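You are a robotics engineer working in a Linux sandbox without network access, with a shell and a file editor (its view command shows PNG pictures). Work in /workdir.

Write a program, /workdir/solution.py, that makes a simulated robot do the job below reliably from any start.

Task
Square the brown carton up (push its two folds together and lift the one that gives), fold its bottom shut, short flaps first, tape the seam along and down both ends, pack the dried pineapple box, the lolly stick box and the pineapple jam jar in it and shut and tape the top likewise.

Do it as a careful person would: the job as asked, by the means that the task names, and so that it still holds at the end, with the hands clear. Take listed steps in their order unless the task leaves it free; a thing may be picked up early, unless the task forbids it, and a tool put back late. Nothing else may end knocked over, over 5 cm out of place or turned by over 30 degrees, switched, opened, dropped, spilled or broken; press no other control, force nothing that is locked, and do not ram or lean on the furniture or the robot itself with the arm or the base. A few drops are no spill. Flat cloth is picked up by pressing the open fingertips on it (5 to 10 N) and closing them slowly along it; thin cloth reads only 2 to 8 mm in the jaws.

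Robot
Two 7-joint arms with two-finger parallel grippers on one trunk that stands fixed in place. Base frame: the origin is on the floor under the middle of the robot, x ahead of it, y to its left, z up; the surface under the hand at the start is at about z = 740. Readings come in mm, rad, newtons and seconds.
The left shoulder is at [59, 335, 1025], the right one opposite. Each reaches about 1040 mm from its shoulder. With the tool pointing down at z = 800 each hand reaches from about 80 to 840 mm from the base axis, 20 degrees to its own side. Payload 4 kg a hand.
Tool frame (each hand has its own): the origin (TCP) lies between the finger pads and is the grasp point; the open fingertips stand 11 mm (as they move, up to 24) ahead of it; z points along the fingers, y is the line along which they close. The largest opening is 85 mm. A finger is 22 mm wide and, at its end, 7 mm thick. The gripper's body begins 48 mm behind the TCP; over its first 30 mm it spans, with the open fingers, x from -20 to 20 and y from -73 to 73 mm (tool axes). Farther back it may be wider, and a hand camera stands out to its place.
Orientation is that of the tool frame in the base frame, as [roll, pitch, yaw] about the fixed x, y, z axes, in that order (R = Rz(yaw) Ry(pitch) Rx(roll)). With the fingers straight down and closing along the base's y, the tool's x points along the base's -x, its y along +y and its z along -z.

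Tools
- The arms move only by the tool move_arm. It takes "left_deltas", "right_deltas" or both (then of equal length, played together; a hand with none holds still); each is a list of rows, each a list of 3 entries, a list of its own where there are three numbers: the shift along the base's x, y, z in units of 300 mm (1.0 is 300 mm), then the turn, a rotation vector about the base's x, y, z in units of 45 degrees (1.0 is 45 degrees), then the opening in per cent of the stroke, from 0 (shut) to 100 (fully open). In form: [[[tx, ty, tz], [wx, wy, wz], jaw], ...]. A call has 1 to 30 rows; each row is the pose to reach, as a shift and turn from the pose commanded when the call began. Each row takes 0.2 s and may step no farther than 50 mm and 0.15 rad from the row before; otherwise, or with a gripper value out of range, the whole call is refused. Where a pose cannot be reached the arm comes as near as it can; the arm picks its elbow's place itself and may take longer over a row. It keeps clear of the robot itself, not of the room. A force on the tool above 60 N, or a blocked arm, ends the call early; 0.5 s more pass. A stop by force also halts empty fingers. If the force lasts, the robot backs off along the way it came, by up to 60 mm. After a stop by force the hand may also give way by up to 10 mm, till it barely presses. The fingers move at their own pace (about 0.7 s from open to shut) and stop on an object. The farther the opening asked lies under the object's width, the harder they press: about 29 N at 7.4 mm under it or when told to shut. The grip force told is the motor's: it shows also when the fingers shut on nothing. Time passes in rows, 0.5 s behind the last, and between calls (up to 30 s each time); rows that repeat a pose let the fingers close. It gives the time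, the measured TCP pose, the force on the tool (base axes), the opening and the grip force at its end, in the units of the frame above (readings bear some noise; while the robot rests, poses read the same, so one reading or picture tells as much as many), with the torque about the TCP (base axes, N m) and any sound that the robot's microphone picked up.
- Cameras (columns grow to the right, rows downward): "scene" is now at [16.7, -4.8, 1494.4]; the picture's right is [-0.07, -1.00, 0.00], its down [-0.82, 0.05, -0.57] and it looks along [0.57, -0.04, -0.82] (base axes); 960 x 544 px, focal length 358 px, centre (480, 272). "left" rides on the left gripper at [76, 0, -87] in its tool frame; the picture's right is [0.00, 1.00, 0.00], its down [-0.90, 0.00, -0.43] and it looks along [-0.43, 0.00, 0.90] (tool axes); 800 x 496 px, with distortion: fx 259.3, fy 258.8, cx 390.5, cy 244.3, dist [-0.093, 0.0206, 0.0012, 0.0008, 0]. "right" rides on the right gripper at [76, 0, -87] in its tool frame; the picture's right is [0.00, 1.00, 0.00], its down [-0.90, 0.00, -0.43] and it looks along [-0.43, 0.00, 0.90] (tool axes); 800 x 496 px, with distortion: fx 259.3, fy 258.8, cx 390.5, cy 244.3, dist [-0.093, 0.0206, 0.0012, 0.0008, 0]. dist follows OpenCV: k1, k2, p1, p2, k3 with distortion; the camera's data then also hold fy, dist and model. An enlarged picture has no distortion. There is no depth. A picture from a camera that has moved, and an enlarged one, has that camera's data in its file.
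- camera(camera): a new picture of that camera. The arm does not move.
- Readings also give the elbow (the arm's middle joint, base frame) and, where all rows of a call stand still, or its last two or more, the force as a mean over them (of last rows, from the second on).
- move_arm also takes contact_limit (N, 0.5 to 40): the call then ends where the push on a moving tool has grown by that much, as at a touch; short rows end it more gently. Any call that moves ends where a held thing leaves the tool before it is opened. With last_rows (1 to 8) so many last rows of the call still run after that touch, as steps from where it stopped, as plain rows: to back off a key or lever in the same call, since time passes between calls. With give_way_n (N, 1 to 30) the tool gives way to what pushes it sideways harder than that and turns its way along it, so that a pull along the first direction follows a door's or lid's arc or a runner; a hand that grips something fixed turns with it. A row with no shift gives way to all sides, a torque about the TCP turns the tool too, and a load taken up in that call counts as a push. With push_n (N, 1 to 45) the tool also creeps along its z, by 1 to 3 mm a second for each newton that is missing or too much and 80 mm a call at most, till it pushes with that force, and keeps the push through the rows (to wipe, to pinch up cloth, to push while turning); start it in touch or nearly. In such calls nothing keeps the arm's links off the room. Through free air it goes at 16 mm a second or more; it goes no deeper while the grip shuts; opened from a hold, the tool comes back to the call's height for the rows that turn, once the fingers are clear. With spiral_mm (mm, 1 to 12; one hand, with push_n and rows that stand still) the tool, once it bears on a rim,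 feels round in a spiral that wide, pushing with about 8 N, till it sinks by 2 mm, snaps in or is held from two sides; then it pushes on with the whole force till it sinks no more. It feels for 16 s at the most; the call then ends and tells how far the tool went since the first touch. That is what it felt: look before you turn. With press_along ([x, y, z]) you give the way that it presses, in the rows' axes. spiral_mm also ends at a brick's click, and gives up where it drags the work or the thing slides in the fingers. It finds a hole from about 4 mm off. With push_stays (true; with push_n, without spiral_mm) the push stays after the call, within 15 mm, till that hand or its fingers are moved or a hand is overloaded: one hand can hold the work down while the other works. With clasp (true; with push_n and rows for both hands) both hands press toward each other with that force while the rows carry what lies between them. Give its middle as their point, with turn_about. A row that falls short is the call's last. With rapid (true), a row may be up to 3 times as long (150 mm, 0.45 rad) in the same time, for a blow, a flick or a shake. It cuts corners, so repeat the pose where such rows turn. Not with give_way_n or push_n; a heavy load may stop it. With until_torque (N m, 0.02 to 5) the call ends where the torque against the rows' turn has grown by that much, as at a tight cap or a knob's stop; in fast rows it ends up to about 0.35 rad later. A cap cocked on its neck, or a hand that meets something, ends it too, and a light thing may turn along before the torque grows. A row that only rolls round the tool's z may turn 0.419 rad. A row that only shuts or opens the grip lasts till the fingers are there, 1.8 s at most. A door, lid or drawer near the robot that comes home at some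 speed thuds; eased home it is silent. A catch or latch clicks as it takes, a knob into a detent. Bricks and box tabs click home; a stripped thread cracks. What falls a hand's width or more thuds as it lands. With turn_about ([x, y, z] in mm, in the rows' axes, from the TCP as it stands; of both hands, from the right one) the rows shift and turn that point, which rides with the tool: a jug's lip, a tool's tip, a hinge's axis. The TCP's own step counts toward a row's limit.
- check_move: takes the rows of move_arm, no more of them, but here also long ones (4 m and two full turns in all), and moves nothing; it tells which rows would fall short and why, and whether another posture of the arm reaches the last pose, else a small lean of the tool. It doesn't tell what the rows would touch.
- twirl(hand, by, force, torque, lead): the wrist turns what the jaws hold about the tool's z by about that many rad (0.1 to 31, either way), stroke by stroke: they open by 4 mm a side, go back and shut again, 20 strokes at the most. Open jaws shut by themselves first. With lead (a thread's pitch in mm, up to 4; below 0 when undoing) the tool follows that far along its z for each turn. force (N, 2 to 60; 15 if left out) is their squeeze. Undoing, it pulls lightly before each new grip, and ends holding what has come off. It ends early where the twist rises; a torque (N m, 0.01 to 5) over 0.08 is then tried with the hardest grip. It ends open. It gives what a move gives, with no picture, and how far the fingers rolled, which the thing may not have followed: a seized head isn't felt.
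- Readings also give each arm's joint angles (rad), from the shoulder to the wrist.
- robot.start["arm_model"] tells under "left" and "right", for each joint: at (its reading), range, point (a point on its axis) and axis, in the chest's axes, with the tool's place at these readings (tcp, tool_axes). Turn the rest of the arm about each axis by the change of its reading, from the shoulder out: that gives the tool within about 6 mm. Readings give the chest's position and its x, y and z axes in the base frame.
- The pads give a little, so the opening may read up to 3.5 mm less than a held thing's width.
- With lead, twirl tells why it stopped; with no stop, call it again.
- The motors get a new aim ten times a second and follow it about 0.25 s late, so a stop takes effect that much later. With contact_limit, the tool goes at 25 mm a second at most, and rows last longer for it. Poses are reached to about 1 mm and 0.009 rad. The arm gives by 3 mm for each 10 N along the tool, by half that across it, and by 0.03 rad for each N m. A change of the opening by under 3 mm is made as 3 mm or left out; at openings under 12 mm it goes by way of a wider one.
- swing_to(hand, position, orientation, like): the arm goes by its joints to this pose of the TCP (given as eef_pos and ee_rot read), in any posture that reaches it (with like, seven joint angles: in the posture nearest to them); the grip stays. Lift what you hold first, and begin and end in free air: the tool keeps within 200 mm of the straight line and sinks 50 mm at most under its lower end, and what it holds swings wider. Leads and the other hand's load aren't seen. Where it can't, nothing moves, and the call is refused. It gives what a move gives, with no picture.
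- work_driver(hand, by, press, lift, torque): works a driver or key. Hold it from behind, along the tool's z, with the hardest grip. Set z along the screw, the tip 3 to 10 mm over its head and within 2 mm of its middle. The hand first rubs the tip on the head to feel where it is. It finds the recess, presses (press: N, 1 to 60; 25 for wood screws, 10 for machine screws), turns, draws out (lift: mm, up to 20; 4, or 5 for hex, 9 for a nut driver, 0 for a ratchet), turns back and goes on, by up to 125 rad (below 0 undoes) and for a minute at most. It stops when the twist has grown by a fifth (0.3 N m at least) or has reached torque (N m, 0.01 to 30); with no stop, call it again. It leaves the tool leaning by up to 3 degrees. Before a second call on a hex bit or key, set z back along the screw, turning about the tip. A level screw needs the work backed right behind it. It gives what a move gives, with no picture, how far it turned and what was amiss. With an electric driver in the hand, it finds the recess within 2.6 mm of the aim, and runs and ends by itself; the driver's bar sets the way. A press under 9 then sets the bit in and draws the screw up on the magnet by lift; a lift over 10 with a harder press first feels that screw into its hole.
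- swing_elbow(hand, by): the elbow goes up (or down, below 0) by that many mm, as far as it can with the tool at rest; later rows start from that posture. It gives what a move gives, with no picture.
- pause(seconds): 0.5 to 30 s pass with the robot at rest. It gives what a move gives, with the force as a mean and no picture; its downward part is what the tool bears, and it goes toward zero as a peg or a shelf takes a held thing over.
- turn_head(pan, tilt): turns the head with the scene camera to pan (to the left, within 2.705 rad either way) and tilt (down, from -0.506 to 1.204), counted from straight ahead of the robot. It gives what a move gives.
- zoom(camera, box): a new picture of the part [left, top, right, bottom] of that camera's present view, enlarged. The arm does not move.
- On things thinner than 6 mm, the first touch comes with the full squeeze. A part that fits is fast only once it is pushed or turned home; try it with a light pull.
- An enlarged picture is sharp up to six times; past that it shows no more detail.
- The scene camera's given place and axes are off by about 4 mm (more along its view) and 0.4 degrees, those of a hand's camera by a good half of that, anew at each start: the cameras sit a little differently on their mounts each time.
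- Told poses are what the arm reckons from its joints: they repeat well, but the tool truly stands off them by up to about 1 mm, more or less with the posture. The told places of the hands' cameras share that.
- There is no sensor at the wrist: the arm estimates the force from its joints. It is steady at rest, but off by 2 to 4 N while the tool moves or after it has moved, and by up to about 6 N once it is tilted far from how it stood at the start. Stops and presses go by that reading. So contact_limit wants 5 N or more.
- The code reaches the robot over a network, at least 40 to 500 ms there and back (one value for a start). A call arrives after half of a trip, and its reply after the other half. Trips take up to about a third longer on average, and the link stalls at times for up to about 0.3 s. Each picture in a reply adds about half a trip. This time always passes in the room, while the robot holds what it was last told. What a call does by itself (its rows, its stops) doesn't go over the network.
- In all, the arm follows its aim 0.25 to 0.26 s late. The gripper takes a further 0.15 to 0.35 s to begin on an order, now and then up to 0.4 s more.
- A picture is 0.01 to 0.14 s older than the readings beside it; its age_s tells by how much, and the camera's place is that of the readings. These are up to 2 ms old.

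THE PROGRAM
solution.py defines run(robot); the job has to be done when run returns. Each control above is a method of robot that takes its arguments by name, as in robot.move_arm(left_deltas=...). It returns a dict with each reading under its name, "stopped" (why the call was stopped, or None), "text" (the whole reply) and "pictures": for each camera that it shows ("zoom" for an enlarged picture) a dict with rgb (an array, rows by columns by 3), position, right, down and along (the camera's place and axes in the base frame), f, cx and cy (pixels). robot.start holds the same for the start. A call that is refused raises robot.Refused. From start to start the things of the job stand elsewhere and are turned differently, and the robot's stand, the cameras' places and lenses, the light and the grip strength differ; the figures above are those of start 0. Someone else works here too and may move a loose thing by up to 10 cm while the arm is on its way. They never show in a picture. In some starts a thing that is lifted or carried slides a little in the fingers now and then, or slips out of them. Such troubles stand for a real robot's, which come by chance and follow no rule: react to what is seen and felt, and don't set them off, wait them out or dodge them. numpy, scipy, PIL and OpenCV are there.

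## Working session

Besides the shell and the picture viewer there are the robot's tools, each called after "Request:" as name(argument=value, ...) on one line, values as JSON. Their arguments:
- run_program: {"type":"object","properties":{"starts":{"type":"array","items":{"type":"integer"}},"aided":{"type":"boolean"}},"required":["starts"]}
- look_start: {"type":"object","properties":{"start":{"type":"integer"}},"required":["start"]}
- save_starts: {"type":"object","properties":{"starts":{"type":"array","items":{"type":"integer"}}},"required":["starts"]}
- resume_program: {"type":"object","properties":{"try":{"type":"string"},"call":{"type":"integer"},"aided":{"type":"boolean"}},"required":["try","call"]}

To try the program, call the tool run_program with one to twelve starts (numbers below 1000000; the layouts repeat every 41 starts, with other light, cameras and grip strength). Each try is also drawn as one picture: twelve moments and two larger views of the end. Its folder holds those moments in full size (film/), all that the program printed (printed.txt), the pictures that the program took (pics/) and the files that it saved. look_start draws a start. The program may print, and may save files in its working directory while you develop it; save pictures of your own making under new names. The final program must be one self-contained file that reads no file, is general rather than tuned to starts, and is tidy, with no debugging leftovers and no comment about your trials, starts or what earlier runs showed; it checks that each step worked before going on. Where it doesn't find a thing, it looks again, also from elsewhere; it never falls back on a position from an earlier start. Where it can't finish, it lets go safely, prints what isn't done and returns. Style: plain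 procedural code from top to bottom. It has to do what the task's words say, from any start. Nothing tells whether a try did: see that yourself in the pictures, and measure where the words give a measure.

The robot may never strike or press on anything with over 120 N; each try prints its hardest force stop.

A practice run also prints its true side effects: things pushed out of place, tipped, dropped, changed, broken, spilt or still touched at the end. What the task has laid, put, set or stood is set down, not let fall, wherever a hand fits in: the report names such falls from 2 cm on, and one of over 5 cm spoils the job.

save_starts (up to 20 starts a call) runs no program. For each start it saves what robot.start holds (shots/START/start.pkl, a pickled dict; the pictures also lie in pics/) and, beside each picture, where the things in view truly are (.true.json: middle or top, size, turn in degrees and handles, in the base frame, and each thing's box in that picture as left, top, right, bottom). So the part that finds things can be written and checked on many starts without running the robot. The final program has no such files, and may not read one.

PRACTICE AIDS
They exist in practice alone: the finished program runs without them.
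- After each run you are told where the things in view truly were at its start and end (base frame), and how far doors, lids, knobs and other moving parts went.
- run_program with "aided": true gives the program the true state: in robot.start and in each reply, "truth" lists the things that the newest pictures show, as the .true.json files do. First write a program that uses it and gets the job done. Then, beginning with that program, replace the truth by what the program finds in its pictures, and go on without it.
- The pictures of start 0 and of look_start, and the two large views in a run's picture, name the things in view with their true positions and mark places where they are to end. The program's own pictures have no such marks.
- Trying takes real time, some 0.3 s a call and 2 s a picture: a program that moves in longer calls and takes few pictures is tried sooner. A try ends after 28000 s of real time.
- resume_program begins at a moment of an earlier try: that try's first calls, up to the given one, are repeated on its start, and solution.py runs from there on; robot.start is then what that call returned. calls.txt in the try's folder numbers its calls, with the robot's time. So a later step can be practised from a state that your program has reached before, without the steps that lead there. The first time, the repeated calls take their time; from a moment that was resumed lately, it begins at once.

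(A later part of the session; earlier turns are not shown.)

```bash
cd /workdir && cat src/b_see.py
```

```text
# ---------------------------------------------------------------- pictures

def project(picture, points):
    view = (np.asarray(points, float) - picture['position']) @ picture['axes']
    return picture['centre'] + picture['f'] * view[..., :2] / np.maximum(view[..., 2:], 10)


def sample(picture, points):
    """The pixels at those of the points that are in the picture."""
    spots = project(picture, points).reshape(-1, 2).round().astype(int)
    spots = spots[((spots >= 0) & (spots < picture['pixels'].shape[1::-1])).all(1)]
    return picture['pixels'][spots[:, 1], spots[:, 0]]


def develop(raw, camera):
    """Straighten a picture, balance its colours on the grey table, and turn them to hue, saturation and value."""
    f, centre, rgb = raw['f'], np.array([raw['cx'], raw['cy']]), np.asarray(raw['rgb'])
    if 'dist' in raw:
        lens = np.array([[f, 0, centre[0]], [0, raw['fy'], centre[1]], [0, 0, 1]])
        f, centre = 2 * f, 2 * centre
        straight = np.array([[f, 0, centre[0]], [0, f, centre[1]], [0, 0, 1]])
        size = 2 * rgb.shape[1], 2 * rgb.shape[0]
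        maps = cv2.initUndistortRectifyMap(lens, np.array(raw['dist'], float), None, straight, size, cv2.CV_32FC1)
        rgb = cv2.remap(rgb, *maps, cv2.INTER_LINEAR)
    rgb = cv2.GaussianBlur(rgb.astype(np.float32) / 255, (0, 0), 1)
    axes = np.column_stack([raw['right'], raw['down'], raw['along']])
    shift, rotation = state['mounts'][camera]
    picture = dict(position=raw['position'] + axes @ shift, axes=rotation @ axes, f=f, centre=centre, pixels=rgb)
    grey = sample(picture, np.mgrid[300:750:10, -750:400:10, TABLE:TABLE + 1].T)
    grey = grey[(grey.max(1) < .97) & (grey.min(1) > np.maximum(.25, .7 * grey.max(1)))]
    if len(grey) > 30:
        rgb /= np.median(grey / grey.mean(1, keepdims=True), axis=0)
    picture['pixels'] = cv2.cvtColor(rgb, cv2.COLOR_RGB2HSV)
    return picture


def photo(camera):
    return develop(state['robot'].camera(camera=camera)['pictures'][camera], camera)


def zoom_on(spot, reach):
    """An enlarged picture from the head of what lies within `reach` to the left and right of a spot."""
    view = state['view']
    size = np.array(view['pixels'].shape[1::-1])
    distance = (spot - view['position']) @ view['axes'][:, 2]
    half = size * min(view['f'] * reach / distance / size[0], .5)
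    middle = np.clip(project(view, spot), half, size - half)
    box = np.r_[middle - half, middle + half].round().astype(int).tolist()
    return develop(state['robot'].zoom(camera='scene', box=box)['pictures']['zoom'], 'scene')


def photo_from_above(spot, height=1190):
    """Take a picture with a free hand from a height over a spot, or from as near there as the arm reaches."""
    hand = min(HANDS, key=lambda hand: (hand in state['held'], np.linalg.norm(spot - SHOULDERS[hand])))
    way = level(spot - AHEAD * 45 - SHOULDERS[hand], 0)
    way *= np.clip(np.linalg.norm(way), 280, 590) / np.linalg.norm(way)
    pose = level(SHOULDERS[hand] + way, height - 87), frame(-UP, AHEAD), 85
    approach(**{hand: [(level(pose[0], max(pose[0][2], aim(hand)[0][2])),) + pose[1:], pose]})
    picture = photo(hand)
    rest(hand)
    return picture


def outline(picture, points):
    return cv2.convexHull(project(picture, points).astype(np.float32))[:, 0]


def likeness(picture, colour):
    """A map that is 1 on a colour, -1 on the table and the tray, -0.4 on what may hide the colour, -0.1 in glare."""
    hue, saturation, value = cv2.split(picture['pixels'])

    def share(name):
        middle, width, least = COLOURS[name]
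        return (np.abs(wrap(hue - middle)) < width) * (value > .06) * np.clip((saturation - least) / .12 + .5, 0, 1)

    other = -.4 - .6 * np.maximum((saturation < .25) * (value > .22), share('teal'))
    other[value > .94] = -.1
    if colour == 'orange':
        # Card in the shade looks nearly orange, so on the carton more saturation is asked for.
        (points, _), = carton_model()[0](*state['seen']['carton'][:3])
        saturation -= cv2.fillConvexPoly(np.zeros_like(value), outline(picture, points).astype(np.int32), .15)
    return (other + share(colour) * (1 - other)).astype(np.float32)


def overlap(picture, maps, parts):
    """The likeness summed within the outlines of convex parts, listed from back to front, and their area."""
    outlines = [outline(picture, points) for points, _ in parts]
    corners, size = np.vstack(outlines), picture['pixels'].shape[1::-1]
    low, high = np.clip([corners.min(0) - 1, corners.max(0) + 2], 0, size).astype(int)
    sums = np.zeros(2)
    if (high <= low).any():
        return sums
    canvas = np.zeros((high - low)[::-1], np.uint8)
    for k, corners in enumerate(outlines):
        cv2.fillConvexPoly(canvas, ((corners - low) * 16).round().astype(np.int32), k + 1, shift=4)
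    for k, (_, colour) in enumerate(parts):
        if colour:
            mask = (canvas == k + 1).view(np.uint8)
            mean = cv2.mean(maps[colour][low[1]:high[1], low[0]:high[0]], mask)[0]
            sums += cv2.countNonZero(mask) * np.array([mean, 1])
    return sums


def fit(views, guesses, spans, steps):
    """Search round one or more guesses for the figures with which a shape lies best on its colours.

    `views` are pairs of a picture and the shape in it. Gives the figures and the mean
    likeness within the shape, or -1 if much of it is out of the first picture.
    """
    guesses = np.atleast_2d(guesses)
    maps = [{colour: likeness(picture, colour) for colour in {colour for _, colour in shape(*guesses[0])} if colour}
            for picture, shape in views]
    weights = np.array([(picture['position'][2] - TABLE) / picture['f'] for picture, _ in views]) ** 2

    def sums(figures):
        return weights @ [overlap(picture, colours, shape(*figures)) for (picture, shape), colours in zip(views, maps)]

    def misfit(figures):
        return -sums(figures)[0]

    def descend(guess):
        ranges = [middle + step * np.arange(-(span // step), span // step + 1)
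                  for middle, span, step in zip(guess, spans, steps)]
        figures = np.array(min(itertools.product(*ranges), key=misfit), float)
        bounds = figures[:, None] + np.outer(steps, [-4, 4])
        for scale in (.6, -.25, .1):
            simplex = figures + np.vstack([np.zeros(len(figures)), np.diag(steps) * scale])
            figures = minimize(misfit, figures, method='Nelder-Mead', bounds=bounds,
                               options=dict(initial_simplex=simplex, xatol=.1, fatol=np.inf)).x
        return figures

    best = min(map(descend, guesses), key=misfit)
    total, area = sums(best)
    picture, shape = views[0]
    points = np.vstack([points for points, _ in shape(*best)])
    return best, total / area if area and len(sample(picture, points)) > .6 * len(points) else -1


# ---------------------------------------------------------------- the shapes of things

def block(*limits):
    return np.array(list(itertools.product(*limits)), float)


def drum(x, y, radius, heights):
    return np.array([[x + radius * cos(a), y + radius * sin(a), z] for a in range(0, 360, 15) for z in heights])


def bevelled(x, y, z):
    return np.vstack([block(*([x, y, z] + np.outer(1 - .7 * row, [3.6, -3.6]))) for row in np.eye(3)])


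def placed(parts, position, axes):
    return [(position + points @ axes.T, colour) for points, colour in parts]


def standing(parts, height=TABLE):
    """The shape of a thing on the table, as a function of its x, y and yaw."""
    return lambda x, y, yaw=0: placed(parts, np.array([x, y, height]), turn(UP, yaw))


def tube(x, y, yaw, angle=2):
    """The carton with all flaps open, lying on a long wall with its short walls raised by an angle."""
    rise, out = 160 * np.array([cos(angle), sin(angle)]), CARD * np.array([-sin(angle), cos(angle)])
    left, right = np.array([[-108 - rise[0] / 2, CARD], [108 - rise[0] / 2, CARD]])
    long = [left - [0, CARD], right - [0, CARD], left + rise + [0, CARD], right + rise + [0, CARD]]
    short = [left + out, left + rise + out, right - out, right + rise - out]
    points = [[a, side * end, z] for walls, end in ((long, 128), (short, 124)) for a, z in walls for side in (-1, 1)]
    return standing([(np.array(points), 'card')])(x, y, yaw)


def height_at(roll, shut):
    """The height of the carton's middle when it is rolled about its length and touches the table."""
    ends = [HALF_HIGH if shut > end else LONG_HINGE[1] + FLAP - 1 for end in (0, 1)]
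    return TABLE + HALF_WIDE * abs(cos(roll)) + max(ends[1] * sin(roll), -ends[0] * sin(roll))


def carton_shape(roll, shut, flaps):
    """The squared carton, rolled about its length, with so many ends shut and the last one's flaps at an angle."""
    points = []
    for end, side in enumerate((-1, 1)):
        angle = 0 if shut <= end else flaps if shut == end + 1 else 90
        across, along = LONG_HINGE[0] - 80 * sin(angle), LONG_HINGE[1] + 80 * cos(angle)
        points += [block((-108, 108), (-83, 83), [side * 49]), block((-108, 108), (-across, across), [side * along]),
                   block((-113, 113), (-78, 78), [side * (45 if angle else 124)])]
    return standing([(np.vstack(points) @ turn(AHEAD, -90 - roll).T, 'card')], height_at(roll, shut))


def good_shape(name):
    """The shape of a box, or of the jar's lid, as a function of its x, y, yaw, z and tilt; at first, on the tray."""
    half = np.array(SIZES[name]) / 2

    def box(x, y, yaw, z=TABLE + 4 + half[2], tilt=0):
        parts = [(block(*np.outer(half, [-1, 1])), 'orange' if name == PINEAPPLE else 'blue')]
        return placed(parts, np.array([x, y, z]), attitude(yaw, tilt))

    def lid(x, y, yaw=0, z=TABLE + 4 + 2 * half[2], tilt=0):
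        parts = [(drum(0, 0, 21.5, (-6.5 * sin(tilt), 6.5 * sin(tilt))), 'gold')]
        return placed(parts, np.array([x, y, z]), attitude(yaw, tilt))

    return lid if name == JAR else box


def hang_of(angle, u, w):
    """Where the right hand's TCP is on the gun, and the hand's axes in the gun's, when it hangs at an angle."""
    return np.array([u, GUN_GRIP[1], w]), frame([sin(angle), 0, -cos(angle)], np.array([cos(angle), 0, sin(angle)]))


def attitude(yaw, pitch=0, roll=0):
    return turn(UP, yaw) @ turn(RIGHT, pitch) @ turn(AHEAD, roll)


def red_bar(x, y, yaw, z=TABLE + GUN_HEIGHT, pitch=0):
    """The core of the gun's handle."""
    return placed([(BAR, 'red')], np.array([x, y, z]), attitude(yaw, pitch))


def gun_at(x, y, yaw, z, pitch, roll):
    """The middle and the axes of the gun, from the middle of its handle and its attitude."""
    axes = attitude(yaw, pitch, roll)
    return [x, y, z] - axes @ HANDLE.mean(0), axes


def fallen_gun(eye):
    """The shape of the gun in any attitude, as it is seen from a point."""
    def shape(*figures):
        centre, axes = gun_at(*figures)
        return placed(WHOLE_GUN if (eye - centre) @ axes[:, 2] > 0 else WHOLE_GUN[::-1], centre, axes)
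    return shape


HANDLE, ROLL, HUB = bevelled((-153, -22), (-27, -5), (-19, 19)), drum(38, 9, 53.5, (-24, 24.5)), drum(38, 9, 36, [25])
PLATE = np.array([[u, v, -28] for u, v in ((-40, 23), (67, 23), (146, -49), (138, -57), (-40, -33))])
WHOLE_GUN = [(PLATE, None), (HUB * [1, 1, -1], 'red'), (HANDLE, 'red'), (drum(*ROLLER[:2], 12, (-24, 24)), 'orange'),
             (ROLL, 'orange'), (HUB, 'red')]
BAR = block((-58, 58), (-11, 11), (-11, 11))
LYING_GUN = standing([(HANDLE, 'red'), (ROLL, None), (HUB, 'red')], TABLE + GUN_HEIGHT)
HELD_GUN = [(ROLL, 'orange'), (HUB, 'red'), (HANDLE, 'red')]
HAND = np.vstack([block((-11, 11), (-48, 0, 48), [15]), block((-20, 20), (-73, 0, 73), (-35, -90)),
                  block((-55, 100), (-20, 20), [-84])])
TRAY = standing([(block((-88, 88), (-128, 128), (0, 11)), 'teal')])


# ---------------------------------------------------------------- finding things

def seek(name, shape, steps, least, reach, yaw_span=90, region=(480, -150, 240, 640), views=('head', 'hand')):
    """Find a thing where it was last, else anywhere on the table, else from a free hand above the table.

    Gives its figures: x, y and, with more steps, its yaw and opening angle. `least` is the likeness it needs.
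    """
    count, last = len(steps), state['seen'].get(name)

    def anywhere(picture):
        return fit([(picture, shape)], [*region[:2], -90, 45][:count], (*region[2:], yaw_span, 45), steps)

    for view in ('last',) * (last is not None) + views:
        if view == 'hand':
            picture = photo_from_above(level((620, region[1]) if last is None else last, 0) + AHEAD * 80)
            figures, quality = anywhere(picture)
        else:
            guess = last[:count] if view == 'last' else anywhere(photo('scene'))[0]
            picture = zoom_on(level(guess, TABLE + 60), reach)
            spans = (2 * steps[0], 2 * steps[1]) + ((yaw_span, 45) if state['attempt'] else steps[2:])
            figures, quality = fit([(picture, shape)], guess, spans, steps)
        if quality > least:
            state['seen'][name], state['picture'] = figures, picture
            return figures
    raise Hitch(f'the {name} is not to be found')


def find_tray_edge():
    _, y, yaw = seek('tray', TRAY, (40, 40, 30), 0, 420)
    return y - 90 * abs(sin(yaw)) - 130 * abs(cos(yaw))


def spot_fallen_gun():
    """Find the gun's handle from three sides, and try on it all the ways the gun may lie."""
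    state['seen'].pop('gun', None)
    spot = level(seek('gun', red_bar, (20, 20, 20), .2, 400, region=(480, -380, 240, 420)), TABLE + GUN_HEIGHT)
    spot += (state['picture']['position'] - spot) * .1
    pictures = [photo_from_above(spot + AHEAD * 110 + RIGHT * side) for side in (-110, 130)]
    pictures.append(state['picture'])
    (x, y, yaw, z, pitch), quality = fit([(picture, red_bar) for picture in pictures], (*spot[:2], 0, 860, 0),
                                         (120, 120, 80, 100, 60), (24, 24, 26, 25, 30))
    if quality < .3:
        raise Hitch('it is not clear how the gun lies')
    guesses = [(x, y, yaw + 90 - 90 * end, z, pitch * end, roll) for end in (1, -1) for roll in (0, 90, 180, 270)]
    views = [(picture, fallen_gun(picture['position'])) for picture in pictures]
    return gun_at(*fit(views, guesses, (0, 0, 12, 0, 12, 30), (15, 15, 12, 15, 12, 30))[0])


def spot_gun():
    """The gun's middle and axes."""
    try:
        figures = seek('gun', LYING_GUN, (25, 25, 20), .6, 400, 180, views=('head',))
    except Hitch:
        return spot_fallen_gun()
    return level(figures, TABLE + GUN_HEIGHT), attitude(figures[2])


def grip_yaw(name, x, yaw=0):
    """The yaw of the left hand on one of the goods; on the round jar, one that suits the arm's reach."""
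    return 90 + (x - 500) / 7 if name == JAR else -45 + wrap(yaw + 45, 180)


def spot_good(name):
    """The middle and yaw of one of the goods on the tray."""
    figures = seek(name, good_shape(name), SEARCH[name][0], .15, 300, region=(*state['seen']['tray'][:2], 200, 225))
    return level(figures, TABLE + 4 + SIZES[name][2] / 2), grip_yaw(name, figures[0], *figures[2:])


def spot_fallen_good(name):
    """Search the table, the carton and the space behind it for one of the goods, and look at it from three sides.

    Gives its middle, yaw and tilt. For a jar on its side, the lid stands for the middle.
    """
    shape, middle, height = good_shape(name), np.array([470, 70, 785]), SIZES[name][2]

    def search(pictures, x, y, z, spans, steps):
        guesses = [(x, y, 0, z, tilt) for tilt in ((0, 90) if name == JAR else (0,))]
        return fit([(picture, shape) for picture in pictures], guesses, spans, steps)

    pictures = [zoom_on(middle, 650)] + [photo_from_above(state['carton']['centre'] + AHEAD * x) for x in (30, 200)]
    finds = [search([picture], *middle, (260, 480, 60, 0, 0), (24, 24, 60, 2, 2)) for picture in pictures]
    spot = level(max(finds, key=lambda find: find[1])[0], middle[2])
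    # The lid mirrors the lamps into a camera on its left.
    pictures = [zoom_on(spot, 300)] + [photo_from_above(spot + AHEAD * x + RIGHT * 30) for x in (-30, 100)]
    (x, y, yaw, z, tilt), quality = search(pictures, *spot[:2], 815, (48, 48, 80, 60, 0), (16, 16, 26, 20, 10))
    if quality < -.1:
        raise Hitch(f'the {name} is not to be found')
    if name != JAR:
        return np.array([x, y, max(z, TABLE + height / 2)]), grip_yaw(name, x, yaw), abs(tilt)
    if abs(tilt) < 45:
        return np.array([x, y, max(z, TABLE + height) - height / 2]), grip_yaw(name, x), 0
    return np.array([x, y, max(z - 4, TABLE + 20)]), grip_yaw(name, x) + wrap(yaw - grip_yaw(name, x), 180), 90


def look_closer(picture, shape, centre, yaw, steps, least):
    """The middle and yaw of a thing in a new picture, moved or not; the given ones where glare hides its colour."""
    figures, quality = fit([(picture, shape)], [*centre[:2], yaw][:len(steps)], (120, 120, 40), steps)
    return (level(figures, centre[2]), [*figures, yaw][2]) if quality > least else (centre, yaw)


def measure_hang():
    """See how the gun hangs in the right hand, and give the angle."""
    position, axes = measured('right')

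    def shape(*figures):
        offset, rotation = hang_of(*figures)
        return placed(HELD_GUN, position - axes @ rotation.T @ offset, axes @ rotation.T)

    figures, quality = fit([(photo('right'), shape)], (85, -122, 0), (48, 24, 10), (6, 12, 10))
    if quality < .45:
        raise Hitch('the gun does not hang in the fingers')
    state['held']['right'] = hang_of(*figures)
    return figures[0]


def carton_model():
    """The carton's shape as it should be by now, and the steps of the search for it."""
    carton = state['carton']
    if carton['roll'] == 0:
        return tube, (40, 40, 20, 20) if carton['angle'] > 10 else (40, 40, 15)
    return carton_shape(carton['roll'], carton['shut'], carton['flaps']), (30, 30, 15)


def find_carton():
    """Look at the carton, and note its middle, its yaw and, while it is being squared, the angle of its walls."""
    carton = state['carton']
    figures = seek('carton', *carton_model(), .65, 450)
    middle = -45 if carton['roll'] in (90, 270) else -90
    figures[2] = middle + wrap(figures[2] - middle, 180)
    carton.update(centre=level(figures, height_at(carton['roll'], carton['shut'])), yaw=figures[2],
                  angle=[*figures, carton['angle']][3])
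    return carton


def expect_carton(centre, yaw, **changes):
    state['carton'].update(changes)
    state['seen']['carton'] = np.array([centre[0], centre[1], yaw, state['carton']['angle']])


def check_unmoved():
    """With the hands on their way to the carton, make sure that it still is where it was seen."""
    shape, steps = carton_model()
    before = state['seen']['carton']
    view = zoom_on(level(before, TABLE + 60), 450), lambda x, y, yaw: shape(x, y, yaw, *before[3:])
    figures, quality = fit([view], before[:3], (90, 90, 15), (30, 30, 15))
    if quality > .5 and np.linalg.norm((figures - before[:3]) * [1, 1, 1.5]) > 11:
        raise Hitch('the carton has been moved')


def tint(picture, along, across, heights):
    """The median hue, saturation and value of a patch of the carton, given in its axes from its middle."""
    carton = state['carton']
    pixels = sample(picture, carton['centre'] + block(along, across, heights) @ turn(UP, carton['yaw']).T)
    return np.median(pixels, axis=0) if len(pixels) else np.zeros(3)


def lit(across, height):
    """Whether a strip along the top of the carton last seen is bright, as card is that faces up."""
    along = range(-80, 81, 5)
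    wall = tint(state['picture'], along, [-HALF_WIDE], np.arange(755, 825, 5) - state['carton']['centre'][2])
    return tint(state['picture'], along, [across], [height])[2] > 1.23 * wall[2]


def taped(picture, along, heights):
    """Whether a patch of the carton is more saturated on both sides of the seam's line than farther out."""
    card = tint(picture, along, (-52, -46, -40, 40, 46, 52), heights)[1]
    return all(tint(picture, along, side * np.arange(6, 18, 3), heights)[1] > card + .06 for side in (-1, 1))


def seam_taped(pictures, spots, height=HALF_HIGH):
    return all(any(taped(picture, spot + np.arange(-8, 9, 4), [height]) for picture in pictures) for spot in spots)


def calibrate_hand(hand, picture):
    """Find how a hand's camera sits on its mount, from the outlines of the open fingertips."""
    position, axes = measured(hand)
    brightness = np.sqrt(cv2.GaussianBlur(picture['pixels'][..., 2], (0, 0), 1))
    shifts = np.mgrid[-8:8.1:.5, -8:8.1:.5, -8:8.1:1].reshape(3, -1).T
    outline = np.array([[9.8, 48, 9.5], [9.8, 42.5, 9.5], [-12, 42.5, 9.5], [-12, 42.5, -2]])
    contrast = 0
    for side in (-1, 1):
        corners = position + outline * [1, side, 1] @ axes.T
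        for start, end in zip(corners, corners[1:]):
            across = unit(project(picture, end) - project(picture, start))[::-1] * [-2 * side, 2 * side]
            spots = project(picture, np.linspace(start, end, 10)[1:-1] - (shifts @ picture['axes'].T)[:, None])
            outer, inner = (cv2.remap(brightness, (spots + k * across).astype(np.float32), None, cv2.INTER_LINEAR)
                            for k in (1, -1))
            contrast += np.sqrt(np.maximum(outer - inner, 0)).mean(1)
    shift = shifts[contrast.argmax()]
    state['mounts'][hand] = state['mounts'][hand][0] + shift, np.eye(3)
    picture['position'] += picture['axes'] @ shift


def calibrate():
    """Set the hands' cameras right by their fingertips, and the head's by what they see of the flat carton."""
    guess = state['seen']['carton'][:3]
    approach(**{hand: (level(guess, TABLE + 215) + RIGHT * side * 125, frame(-UP, AHEAD), 85)
                for hand, side in HANDS.items()})
    pictures = [photo(hand) for hand in HANDS]
    for hand, picture in zip(HANDS, pictures):
        calibrate_hand(hand, picture)
    pictures.append(zoom_on(level(guess, TABLE), 450))
    left, right, head = (level(fit([(picture, tube)], guess, (0, 0, 0), (20, 20, 8))[0], TABLE) for picture in pictures)
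    if np.linalg.norm(left - right) > 10 or np.linalg.norm(head - level(guess, TABLE)) > 8:
        raise Hitch('the cameras disagree about the flat carton')
    told, true = (unit(spot - pictures[2]['position']) for spot in (head, (left + right) / 2))
    state['mounts']['scene'] = np.zeros(3), cv2.Rodrigues(np.cross(told, true))[0] @ state['mounts']['scene'][1]
    return (left + right) / 2
```

```bash
cd /workdir && sed -n 1,400p src/c_job.py
```

```text
# ---------------------------------------------------------------- the tape gun

def hold_carton():
    """Press the left fingertips on the left end of the carton's top, one on each long flap."""
    ex = heading(state['carton']['yaw'])
    pose = tips_at(state['carton']['centre'] + UP * HALF_HIGH - ex * 85, leaning(-ex, 60), -ex, 85, -UP)
    approach(left=[shifted(pose, UP * 150), shifted(pose, UP * 70)])
    check_unmoved()
    move(left=shifted(pose, -UP * 16), step=8)


def release_carton():
    move(left=shifted(aim('left'), UP * 165), step=20)
    rest('left')


def in_carton(points, top):
    """Whether any of the points lies within the carton's outline, lower than `top` above its middle."""
    carton = state['carton']
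    points = np.atleast_2d(points - carton['centre']) @ turn(UP, carton['yaw'])
    return ((np.abs(points[:, :2]) < [HALF_LONG + 6, HALF_WIDE + 6]).all(1) & (points[:, 2] < top)).any()


def make_room(pose):
    """Drag the shut carton away if the right hand would meet it in a pose; tells whether it had to."""
    carton = state['carton']
    if not (carton['shut'] and in_carton(pose[0] + HAND @ pose[1].T, HALF_HIGH - 10)):
        return False
    rest('right')
    hold_carton()
    move(left=shifted(aim('left'), unit(level(carton['centre'] - pose[0], 0)) * 65), step=6, loose=True)
    release_carton()
    find_carton()
    return True


def side_up(axes):
    """1 if the gun lies with its hub up, -1 if with its plate up, and 0 if it stands on an edge."""
    return np.sign(axes[2, 2]) * (abs(axes[2, 2]) > abs(axes[2, 1]))


def gun_grip(centre, axes, opening):
    """The pose in which the right hand takes the gun by its handle.

    The hand's x runs to the nose of a gun with its hub up, and the other way if its plate is up,
    as far as the wrist allows. Close to the shoulder the hand leans, so that its wrist stands far enough out.
    """
    side = side_up(axes)
    x = unit(np.cross(axes[:, 1 if side else 2], UP))
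    x = -x if abs(yaw_of(x)) > (120 if side else 90) else x
    spot = centre + axes @ GUN_GRIP + UP * (18 if side else 4 + 16 * abs(axes[2, 0]))

    def room(lean):
        return min(np.linalg.norm(level(spot + x * HAND_LENGTH * sin(lean) - SHOULDERS['right'], 0)), 250)

    return spot, frame(leaning(x, max((0, 12, -12, 24, -24, -36), key=room)), x), opening


def seize_gun(centre, axes):
    """Shut the right hand on the handle of the gun where it was spotted; gives its middle and axes."""
    beside = centre[1] > state['carton']['centre'][1] - 260
    for _ in range(3 if axes[2, 2] == 1 else 0):
        approach(right=shifted(gun_grip(centre, axes, 60), axes[:, 0] * 45 + UP * (250 if beside else 150)))
        before = centre
        centre, yaw = look_closer(photo('right'), LYING_GUN, centre, yaw_of(axes[:, 0]), (20, 20, 13), .6)
        axes = attitude(yaw)
        if np.linalg.norm(centre - before) < 20:
            break
    pose = gun_grip(centre, axes, 60 if side_up(axes) else 75)
    above = shifted(pose, UP * 70)
    approach(right=(level(pose[0], CLEAR_HEIGHT), *pose[1:]) if beside else [shifted(pose, UP * 150), above], step=25)
    if move(right=pose, step=8, touch=12) and aim('right')[0][2] > pose[0][2] + 5:
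        raise Hitch('the hand met something on its way down to the gun')
    if not 18 < grip('right', 0) < 44:
        raise Hitch("the gun's handle is not between the fingers")
    if not state['gun taken']:
        state.update({'gun home': (centre, axes), 'gun taken': True})
    return centre, axes


def slide_gun(centre, goal, yaw):
    """Slide the seized gun's middle to a goal, round the outside of the carton, and turn the hand to a yaw."""
    pose, goal = aim('right'), level(goal, centre[2])
    angle = yaw - yaw_of(pose[1][:, 0])
    ends = [spot + RIGHT * (spot[1] - min(centre[1], goal[1])) for spot in (centre, goal)]
    way = [(ends[0], 0)] + [(ends[1], angle * t) for t in np.linspace(0, 1, 2 + int(abs(angle) / 30))] + [(goal, angle)]
    move(right=[carried(pose, centre, spot, turn(UP, a)) for spot, a in way], step=15, twist=3, holding=True)
    state['seen']['gun'] = np.array([goal[0], goal[1], yaw])


def leave_gun():
    grip('right', 60)
    state['held'].pop('right', None)
    move(right=shifted(aim('right'), UP * 200))


def right_gun(centre, axes):
    """Lift the seized gun off what it leans on, and lower it at its parking place with its nose trailing.

    If it comes to stand on an edge, it is leant over until it lies flat.
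    """
    start, hand, _ = aim('right')
    down, length = frame(-UP, AHEAD), GUN_NOSE - GUN_GRIP[0]
    forward = AHEAD * np.sign(axes[:, 0] @ hand[:, 0])
    nose = level(state['park'] + AHEAD * 40 + forward * GUN_NOSE, TABLE + 20)
    arc = [(nose + (UP * sin(a) - forward * cos(a)) * length, down, 0) for a in (85, 70, 55, 40, 25, 13)]
    high = max(min(start[2], (centre + axes[:, 0] * GUN_NOSE)[2]) + length + 20, arc[0][0][2])
    move(right=[(level(start, high), hand, 0), (level(arc[0][0], high), down, 0)], step=20, twist=5, holding=True)
    move(right=arc, step=12)
    if reading('right', 'opening') < 30:
        move(right=shifted(arc[-1], -UP * 35), step=4, touch=8)
        leave_gun()
        return
    toward = -RIGHT * np.sign(axes[:, 2] @ hand[:, 1])
    foot = level(arc[-1][0] + toward * GUN_HEIGHT, TABLE)
    move(right=[carried(arc[-1], foot, foot, turn(np.cross(UP, toward), a)) for a in (15, 30, 45)], step=8, twist=3)
    grip('right', 85)
    move(right=[shifted(aim('right'), aim('right')[1][:, 2] * -70), shifted(arc[-1], UP * 200)[:2] + (85,)], step=12)


def clear_gun_away():
    """Bring the gun to lie at its parking place with its hub up, if it has fallen or lies in the carton's way."""
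    for _ in range(6):
        centre, axes = spot_gun()
        flat = abs(axes[2, 2]) > cos(20) and centre[2] < TABLE + GUN_HEIGHT + 25
        if flat and side_up(axes) > 0 and axes[0, 0] > .6 and centre[1] < state['park'][1] + 20:
            return
        if make_room(gun_grip(centre, axes, 75)):
            continue
        centre, axes = seize_gun(centre, axes)
        hand = aim('right')[1]
        backward = axes[:, 1] @ hand[:, 1] > 0
        if not flat or reading('right', 'opening') > 30:
            right_gun(centre, axes)
        elif side_up(axes) > 0 or backward or hand[2, 2] > -cos(6):
            slide_gun(centre, state['park'] + AHEAD * 50, math.copysign(100, yaw_of(hand[:, 0])) * backward)
            leave_gun()
        else:
            slide_gun(centre, state['park'] + AHEAD * 50, 0)
            move(right=(level(aim('right')[0], TABLE + GUN_HEIGHT + 14), *aim('right')[1:]), step=8, touch=12)
            hang_gun(-1)
            lay_gun()
        rest('right')
    raise Hitch('the gun does not come to lie at its parking place')


def put_gun_back():
    find_carton()
    clear_gun_away()
    home, home_axes = state['gun home']
    for _ in range(3):
        centre, axes = spot_gun()
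        if np.linalg.norm(centre - home) < 25 and axes[:, 0] @ home_axes[:, 0] > cos(12):
            return
        slide_gun(seize_gun(centre, axes)[0], home, yaw_of(home_axes[:, 0]))
        leave_gun()
        rest('right')
    raise Hitch('the gun is not back in its place')


def hang_gun(side):
    """Lift the seized gun and let it swing nose down in an eased grip, the hand leaning back from it."""
    start, axes, _ = aim('right')
    width, strength = reading('right', 'opening'), reading('right', 'grip_force')
    force, tilt = 13, 34
    eased = width - FULL_SQUEEZE * force / strength
    grip('right', eased)
    state['held']['right'] = hang_of(GUN_HANG, -125, -8)
    nose = level(start + AHEAD * side * (GUN_NOSE - GUN_GRIP[0]), TABLE)
    arc = [(nose + turn(RIGHT, -side * a) @ (start - nose), axes, eased) for a in range(10, 61, 10)]
    high = level(arc[-1][0], 1060)
    move(right=arc + [(high, axes, eased)], step=15, holding=True)
    for _ in range(4):
        move(right=(high, turn(RIGHT, tilt) @ axes, eased), twist=3, holding=True)
        grip('right', 0)
        hang = measure_hang()
        if hang > GUN_HANG - 5:
            return
        if hang < 85:
            force -= 2
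        tilt += min(GUN_HANG - hang, 12)
        eased = width - FULL_SQUEEZE * force / strength
        grip('right', eased)
    grip('right', 0)
    raise Hitch('the gun does not swing down in the fingers')


def gun_pose(spot, axes, point=ROLLER):
    """The right hand's pose that brings a point of the held gun to a spot."""
    offset, rotation = state['held']['right']
    return spot + axes @ (offset - point), axes @ rotation, 0


def roller_at(spot, ex, slope):
    """The pose for taping along ex, with the gun standing at a slope to that direction."""
    u, w = -ex * cos(slope) - UP * sin(slope), np.cross(UP, ex)
    return gun_pose(spot, np.column_stack([u, np.cross(w, u), w]))


def lay_gun():
    """Set the gun's nose on its parking place and lower the handle."""
    nose = np.array([GUN_NOSE, 0, -GUN_HEIGHT])
    spot = level(state['park'] + AHEAD * GUN_NOSE, TABLE)
    steep = gun_pose(spot, turn(RIGHT, -68), nose)
    move(right=[shifted(steep, UP * 130), shifted(steep, UP * 15)], step=25, twist=5, holding=True)
    tilt = math.degrees(math.asin(steep[1][0, 2]))
    arc = [(gun_pose(spot, turn(RIGHT, -a), nose)[0], frame(leaning(-AHEAD, tilt * max(a - 8, 0) / 60), AHEAD), 0)
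           for a in (60, 50, 40, 30, 20, 8)]
    move(right=arc, step=12, twist=3)
    move(right=(level(arc[-1][0], TABLE + GUN_HEIGHT + 2), arc[-1][1], 0), step=2, touch=7)
    leave_gun()


# ---------------------------------------------------------------- squaring and turning the carton

def align_flat():
    """Drag the flat carton with two fingertips until it lies straight before the robot."""
    goal = level(state['station'] + RIGHT * 47 + AHEAD * 10, TABLE)
    for _ in range(4):
        carton = find_carton()
        centre, yaw = level(carton['centre'], TABLE), carton['yaw']
        if np.linalg.norm(centre - goal) < 15 and abs(yaw + 90) < 5:
            return
        ex = heading(yaw)
        spots = {hand: centre + ex * side * 120 + UP * 4.5 for hand, side in HANDS.items()}
        poses = {hand: tips_at(spot, reaching(hand, spot), np.cross(UP, ex), 0, -UP) for hand, spot in spots.items()}
        approach(**{hand: [shifted(pose, UP * 150), shifted(pose, UP * 25)] for hand, pose in poses.items()})
        move(step=5, **poses)
        turns = np.linspace(0, -90 - yaw, 5)
        move(step=10, twist=2, **{hand: [carried(pose, centre, goal, turn(UP, a)) for a in turns]
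                                  for hand, pose in poses.items()})
        expect_carton(goal, -90)
        move(step=25, **{hand: shifted(aim(hand), UP * 150) for hand in HANDS})
        rest(*HANDS)
    raise Hitch('the flat carton does not stay where it is dragged')


def fold_poses(fold, ex, angle, squeeze=None):
    """Both hands' poses while the carton opens to an angle, from flat with its left fold at `fold`.

    The left finger pushes the fold that stays on the table. The right hand's outer finger
    pushes the other fold and lifts it; at the end its inner finger presses on the top.
    """
    if squeeze is None:
        squeeze = np.interp(angle, [12, 20, 30, 40, 50, 60, 90], [16, 12, 6, 3, 2, 1, 1])
    fold = fold + ex * 115 * (1 - max(cos(angle), 0))
    lean = np.interp(angle, [68, 90], [0, 40])
    height = 1.2 + 22 * sin(lean)
    face = (height * cos(angle) - CARD) / sin(angle) if angle > 60 else -CARD * sin(angle)
    left = tips_at(fold + ex * (face + squeeze) + UP * height, leaning(-ex, lean), -ex, 0, ex)

    opening = np.interp(angle, [45, 80], [85, 45])
    lean = np.interp(angle, [12, 40, 68, 80, 110, 135], [9, 14, 28, 33, 33, 16])
    depth = np.interp(angle, [12, 40, 80, 100, 110], [1.5, 8, 15, 17, 21.5])
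    wall, normal = ex * cos(angle) + UP * sin(angle), ex * sin(angle) - UP * cos(angle)
    corner = fold + ex * 220 + UP * CARD + wall * 160
    half = (ex * cos(lean) - UP * sin(lean)) * opening / 2
    if angle < 20:
        spot = corner - UP * depth - ex * squeeze - half
    elif angle < 70:
        bulge = CARD * sin(angle) - (depth - CARD * cos(angle)) * sin(lean) / cos(lean)
        spot = corner - UP * depth + ex * (bulge - squeeze) - half
    elif angle <= 110:
        spot = corner + normal * CARD - wall * depth - ex * squeeze - half
    else:
        spot = corner + UP * 3 - ex * 30 + half
    return left, tips_at(spot, leaning(ex, lean), -np.cross(UP, ex), opening, UP * 0)


def square_up():
    """Push the two folds together, lift the one that gives, and bend it past square."""
    carton = find_carton()
    if carton['angle'] > 65:
        return
    if carton['angle'] <= 10:
        align_flat()
        carton.update(centre=calibrate(), angle=2)
        state['seen']['carton'][:2] = carton['centre'][:2]
    start, ex = carton['angle'], heading(carton['yaw'])
    fold = level(carton['centre'], TABLE) - ex * (225 - 35 * cos(start))

    def open_through(angles, step):
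        poses = [fold_poses(fold, ex, max(angle, start)) for angle in angles]
        move([pair[0] for pair in poses], [pair[1] for pair in poses], step)

    left, right = fold_poses(fold, ex, start, squeeze=-9)
    half_way = shifted((right[0], frame(-UP, ex), 85), UP * 220)
    approach(left=[shifted(left, UP * 220), shifted(left, UP * 100), shifted(left, UP * 15)],
             right=[half_way, shifted(right, UP * 100), shifted(right, UP * 15)])
    check_unmoved()
    if move(left, right, step=4, touch=12):
        raise Hitch('a finger came down on the carton')
    expect_carton(fold + ex * 220, carton['yaw'], angle=80)
    open_through([2, 4, 8, 12], 3)
    open_through([16, 20, 25, 30, 35, 40], 6)
    open_through([50, 60, 68, 72, 76, 80, 85, 90, 95, 100, 105, 110], 9)
    left = shifted(aim('left'), -ex * 20 + UP * 10)
    away = shifted(left, UP * 90 - left[1][:, 2] * 130)
    move(left=[left, away, shifted(away, UP * 100)], step=25)
    bends = [fold_poses(fold, ex, angle)[1] for angle in np.linspace(110, 131, 6)]
    move(right=bends, step=10)
    wait(3)
    free = fold_poses(fold, ex, 105)[1]
    move(right=bends[::-1] + [free, shifted(free, UP * 20 + ex * 15), shifted(free, UP * 50 + ex * 40)], step=10)
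    move(right=[shifted(free, UP * 150 + ex * 80), (free[0] + UP * 190 + ex * 120, frame(-UP, ex), 60)])
    rest(*HANDS)
    if find_carton()['angle'] < 65:
        raise Hitch('the carton has not stayed square')


def clasp_poses(centre, axis, reaches, inward, leans, cameras):
    """Both hands' open fingertips on two opposite walls; the cameras stand out to one side."""
    return {hand: tips_at(centre + axis * side * reach, inward * cos(lean) - axis * side * sin(lean),
                          axis * cameras, 60, -axis * side)
            for (hand, side), reach, lean in zip(HANDS.items(), reaches, leans)}


def tip_over(roll):
    """Clasp the carton by its short walls and give it a quarter turn about its length, to `roll`."""
    carton = find_carton()
    if carton['roll'] == roll:
        return
    centre, ex, skew = carton['centre'], heading(carton['yaw']), 160 * cos(carton['angle'])
    hold = centre - np.cross(UP, ex) * (18 if roll == 270 else 0)
    goal = state['station'] + RIGHT * (30 if roll == 180 else 0)

    def clasp(*reach):
        return clasp_poses(hold, ex, HALF_LONG + np.array(reach), turn(ex, 46) @ -UP, (32, 52), -1)

    near = clasp(18, 22 + skew * .7)
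    approach(**{hand: [shifted(pose, UP * 130), shifted(pose, UP * 50)] for hand, pose in near.items()})
    check_unmoved()
    if move(step=10, touch=12, **near):
        raise Hitch('a hand came down on the carton')
    move(step=8, **clasp(-3, skew * .6))
    poses = clasp(-6, -6)
    move(step=4, **poses)
    way = []
    for share, clear in [(0, 12)] + [(t, 14) for t in np.linspace(.1, 1, 10)] + [(1, -1)]:
        height = height_at(roll - 90 + 90 * share, carton['shut']) + clear
        way.append((level(centre + (goal - centre) * share, height),
                    turn(UP, (-90 - carton['yaw']) * share) @ turn(ex, -90 * share)))
    move(step=12, twist=4, **{hand: [carried(pose, centre, *stage) for stage in way] for hand, pose in poses.items()})
    angle = carton['angle']
    expect_carton(goal, -90, roll=roll, angle=90)
    move(step=8, **{hand: shifted(aim(hand), RIGHT * side * 22 + UP * 5) for hand, side in HANDS.items()})
    move(**{hand: shifted(aim(hand), RIGHT * side * 30 + UP * 140) for hand, side in HANDS.items()})
    rest(*HANDS)
    find_carton()
    if seam_taped([state['picture']], (-55, 55), HALF_WIDE) if roll == 180 else lit(35, LONG_HINGE[1] + FLAP):
        expect_carton(goal, -90, roll=roll - 90, angle=angle)
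        raise Hitch('the carton did not turn over')


def swivel(yaw):
    """Clasp the carton from the left and right, and turn it on the table to this yaw at the station."""
    carton = find_carton()
    centre = carton['centre']
    bearing = -90 + wrap(carton['yaw'] + 90, 90)
    lengthwise = abs(wrap(carton['yaw'] - bearing, 180)) < 45
    reach, angle = HALF_LONG if lengthwise else HALF_WIDE, (yaw - carton['yaw'] + 45) % 180 - 45

    def clasp(gap):
        """The hold lies beyond the middle, so that the left wrist ends clear of the right arm."""
        hold = centre + heading(bearing + 90) * 32 + UP * 12
        return clasp_poses(hold, heading(bearing), [reach + gap] * 2, -UP, (22, 22), 1)

    approach(**{hand: [shifted(pose, UP * 170), shifted(pose, UP * 60)] for hand, pose in clasp(25).items()})
    check_unmoved()
    if move(step=10, touch=12, **clasp(18)):
        raise Hitch('a hand came down on the carton')
    move(step=5, **clasp(-6))
    goal = level(state['station'], centre[2])
    way = [(centre + (goal - centre) * t, turn(UP, angle * t)) for t in np.linspace(0, 1, 10)]
    move(step=12, twist=4, **{hand: [carried(pose, centre, *stage) for stage in way]
                              for hand, pose in clasp(-6).items()})
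    expect_carton(goal, carton['yaw'] + angle)
    move(step=10, **{hand: carried(pose, centre, *way[-1]) for hand, pose in clasp(18).items()})
    move(loose=True, **{hand: [shifted(aim(hand), RIGHT * side * 50 * abs(sin(angle)) + UP * z) for z in (15, 120)]
                        for hand, side in HANDS.items()})
    rest(*HANDS)


def straight_carton():
    """Look at the carton, and bring it back to the station if it has come to stand elsewhere."""
    for _ in range(3):
        carton = find_carton()
        if np.linalg.norm((carton['centre'] - state['station'])[:2]) < 25 and abs(carton['yaw'] + 90) < 8:
            ex = heading(carton['yaw'])
            return carton['centre'], ex, np.cross(UP, ex)
        if state['held']:
            break
        swivel(-90)
    raise Hitch('the carton does not stay at its station')


# ---------------------------------------------------------------- shutting and taping
```

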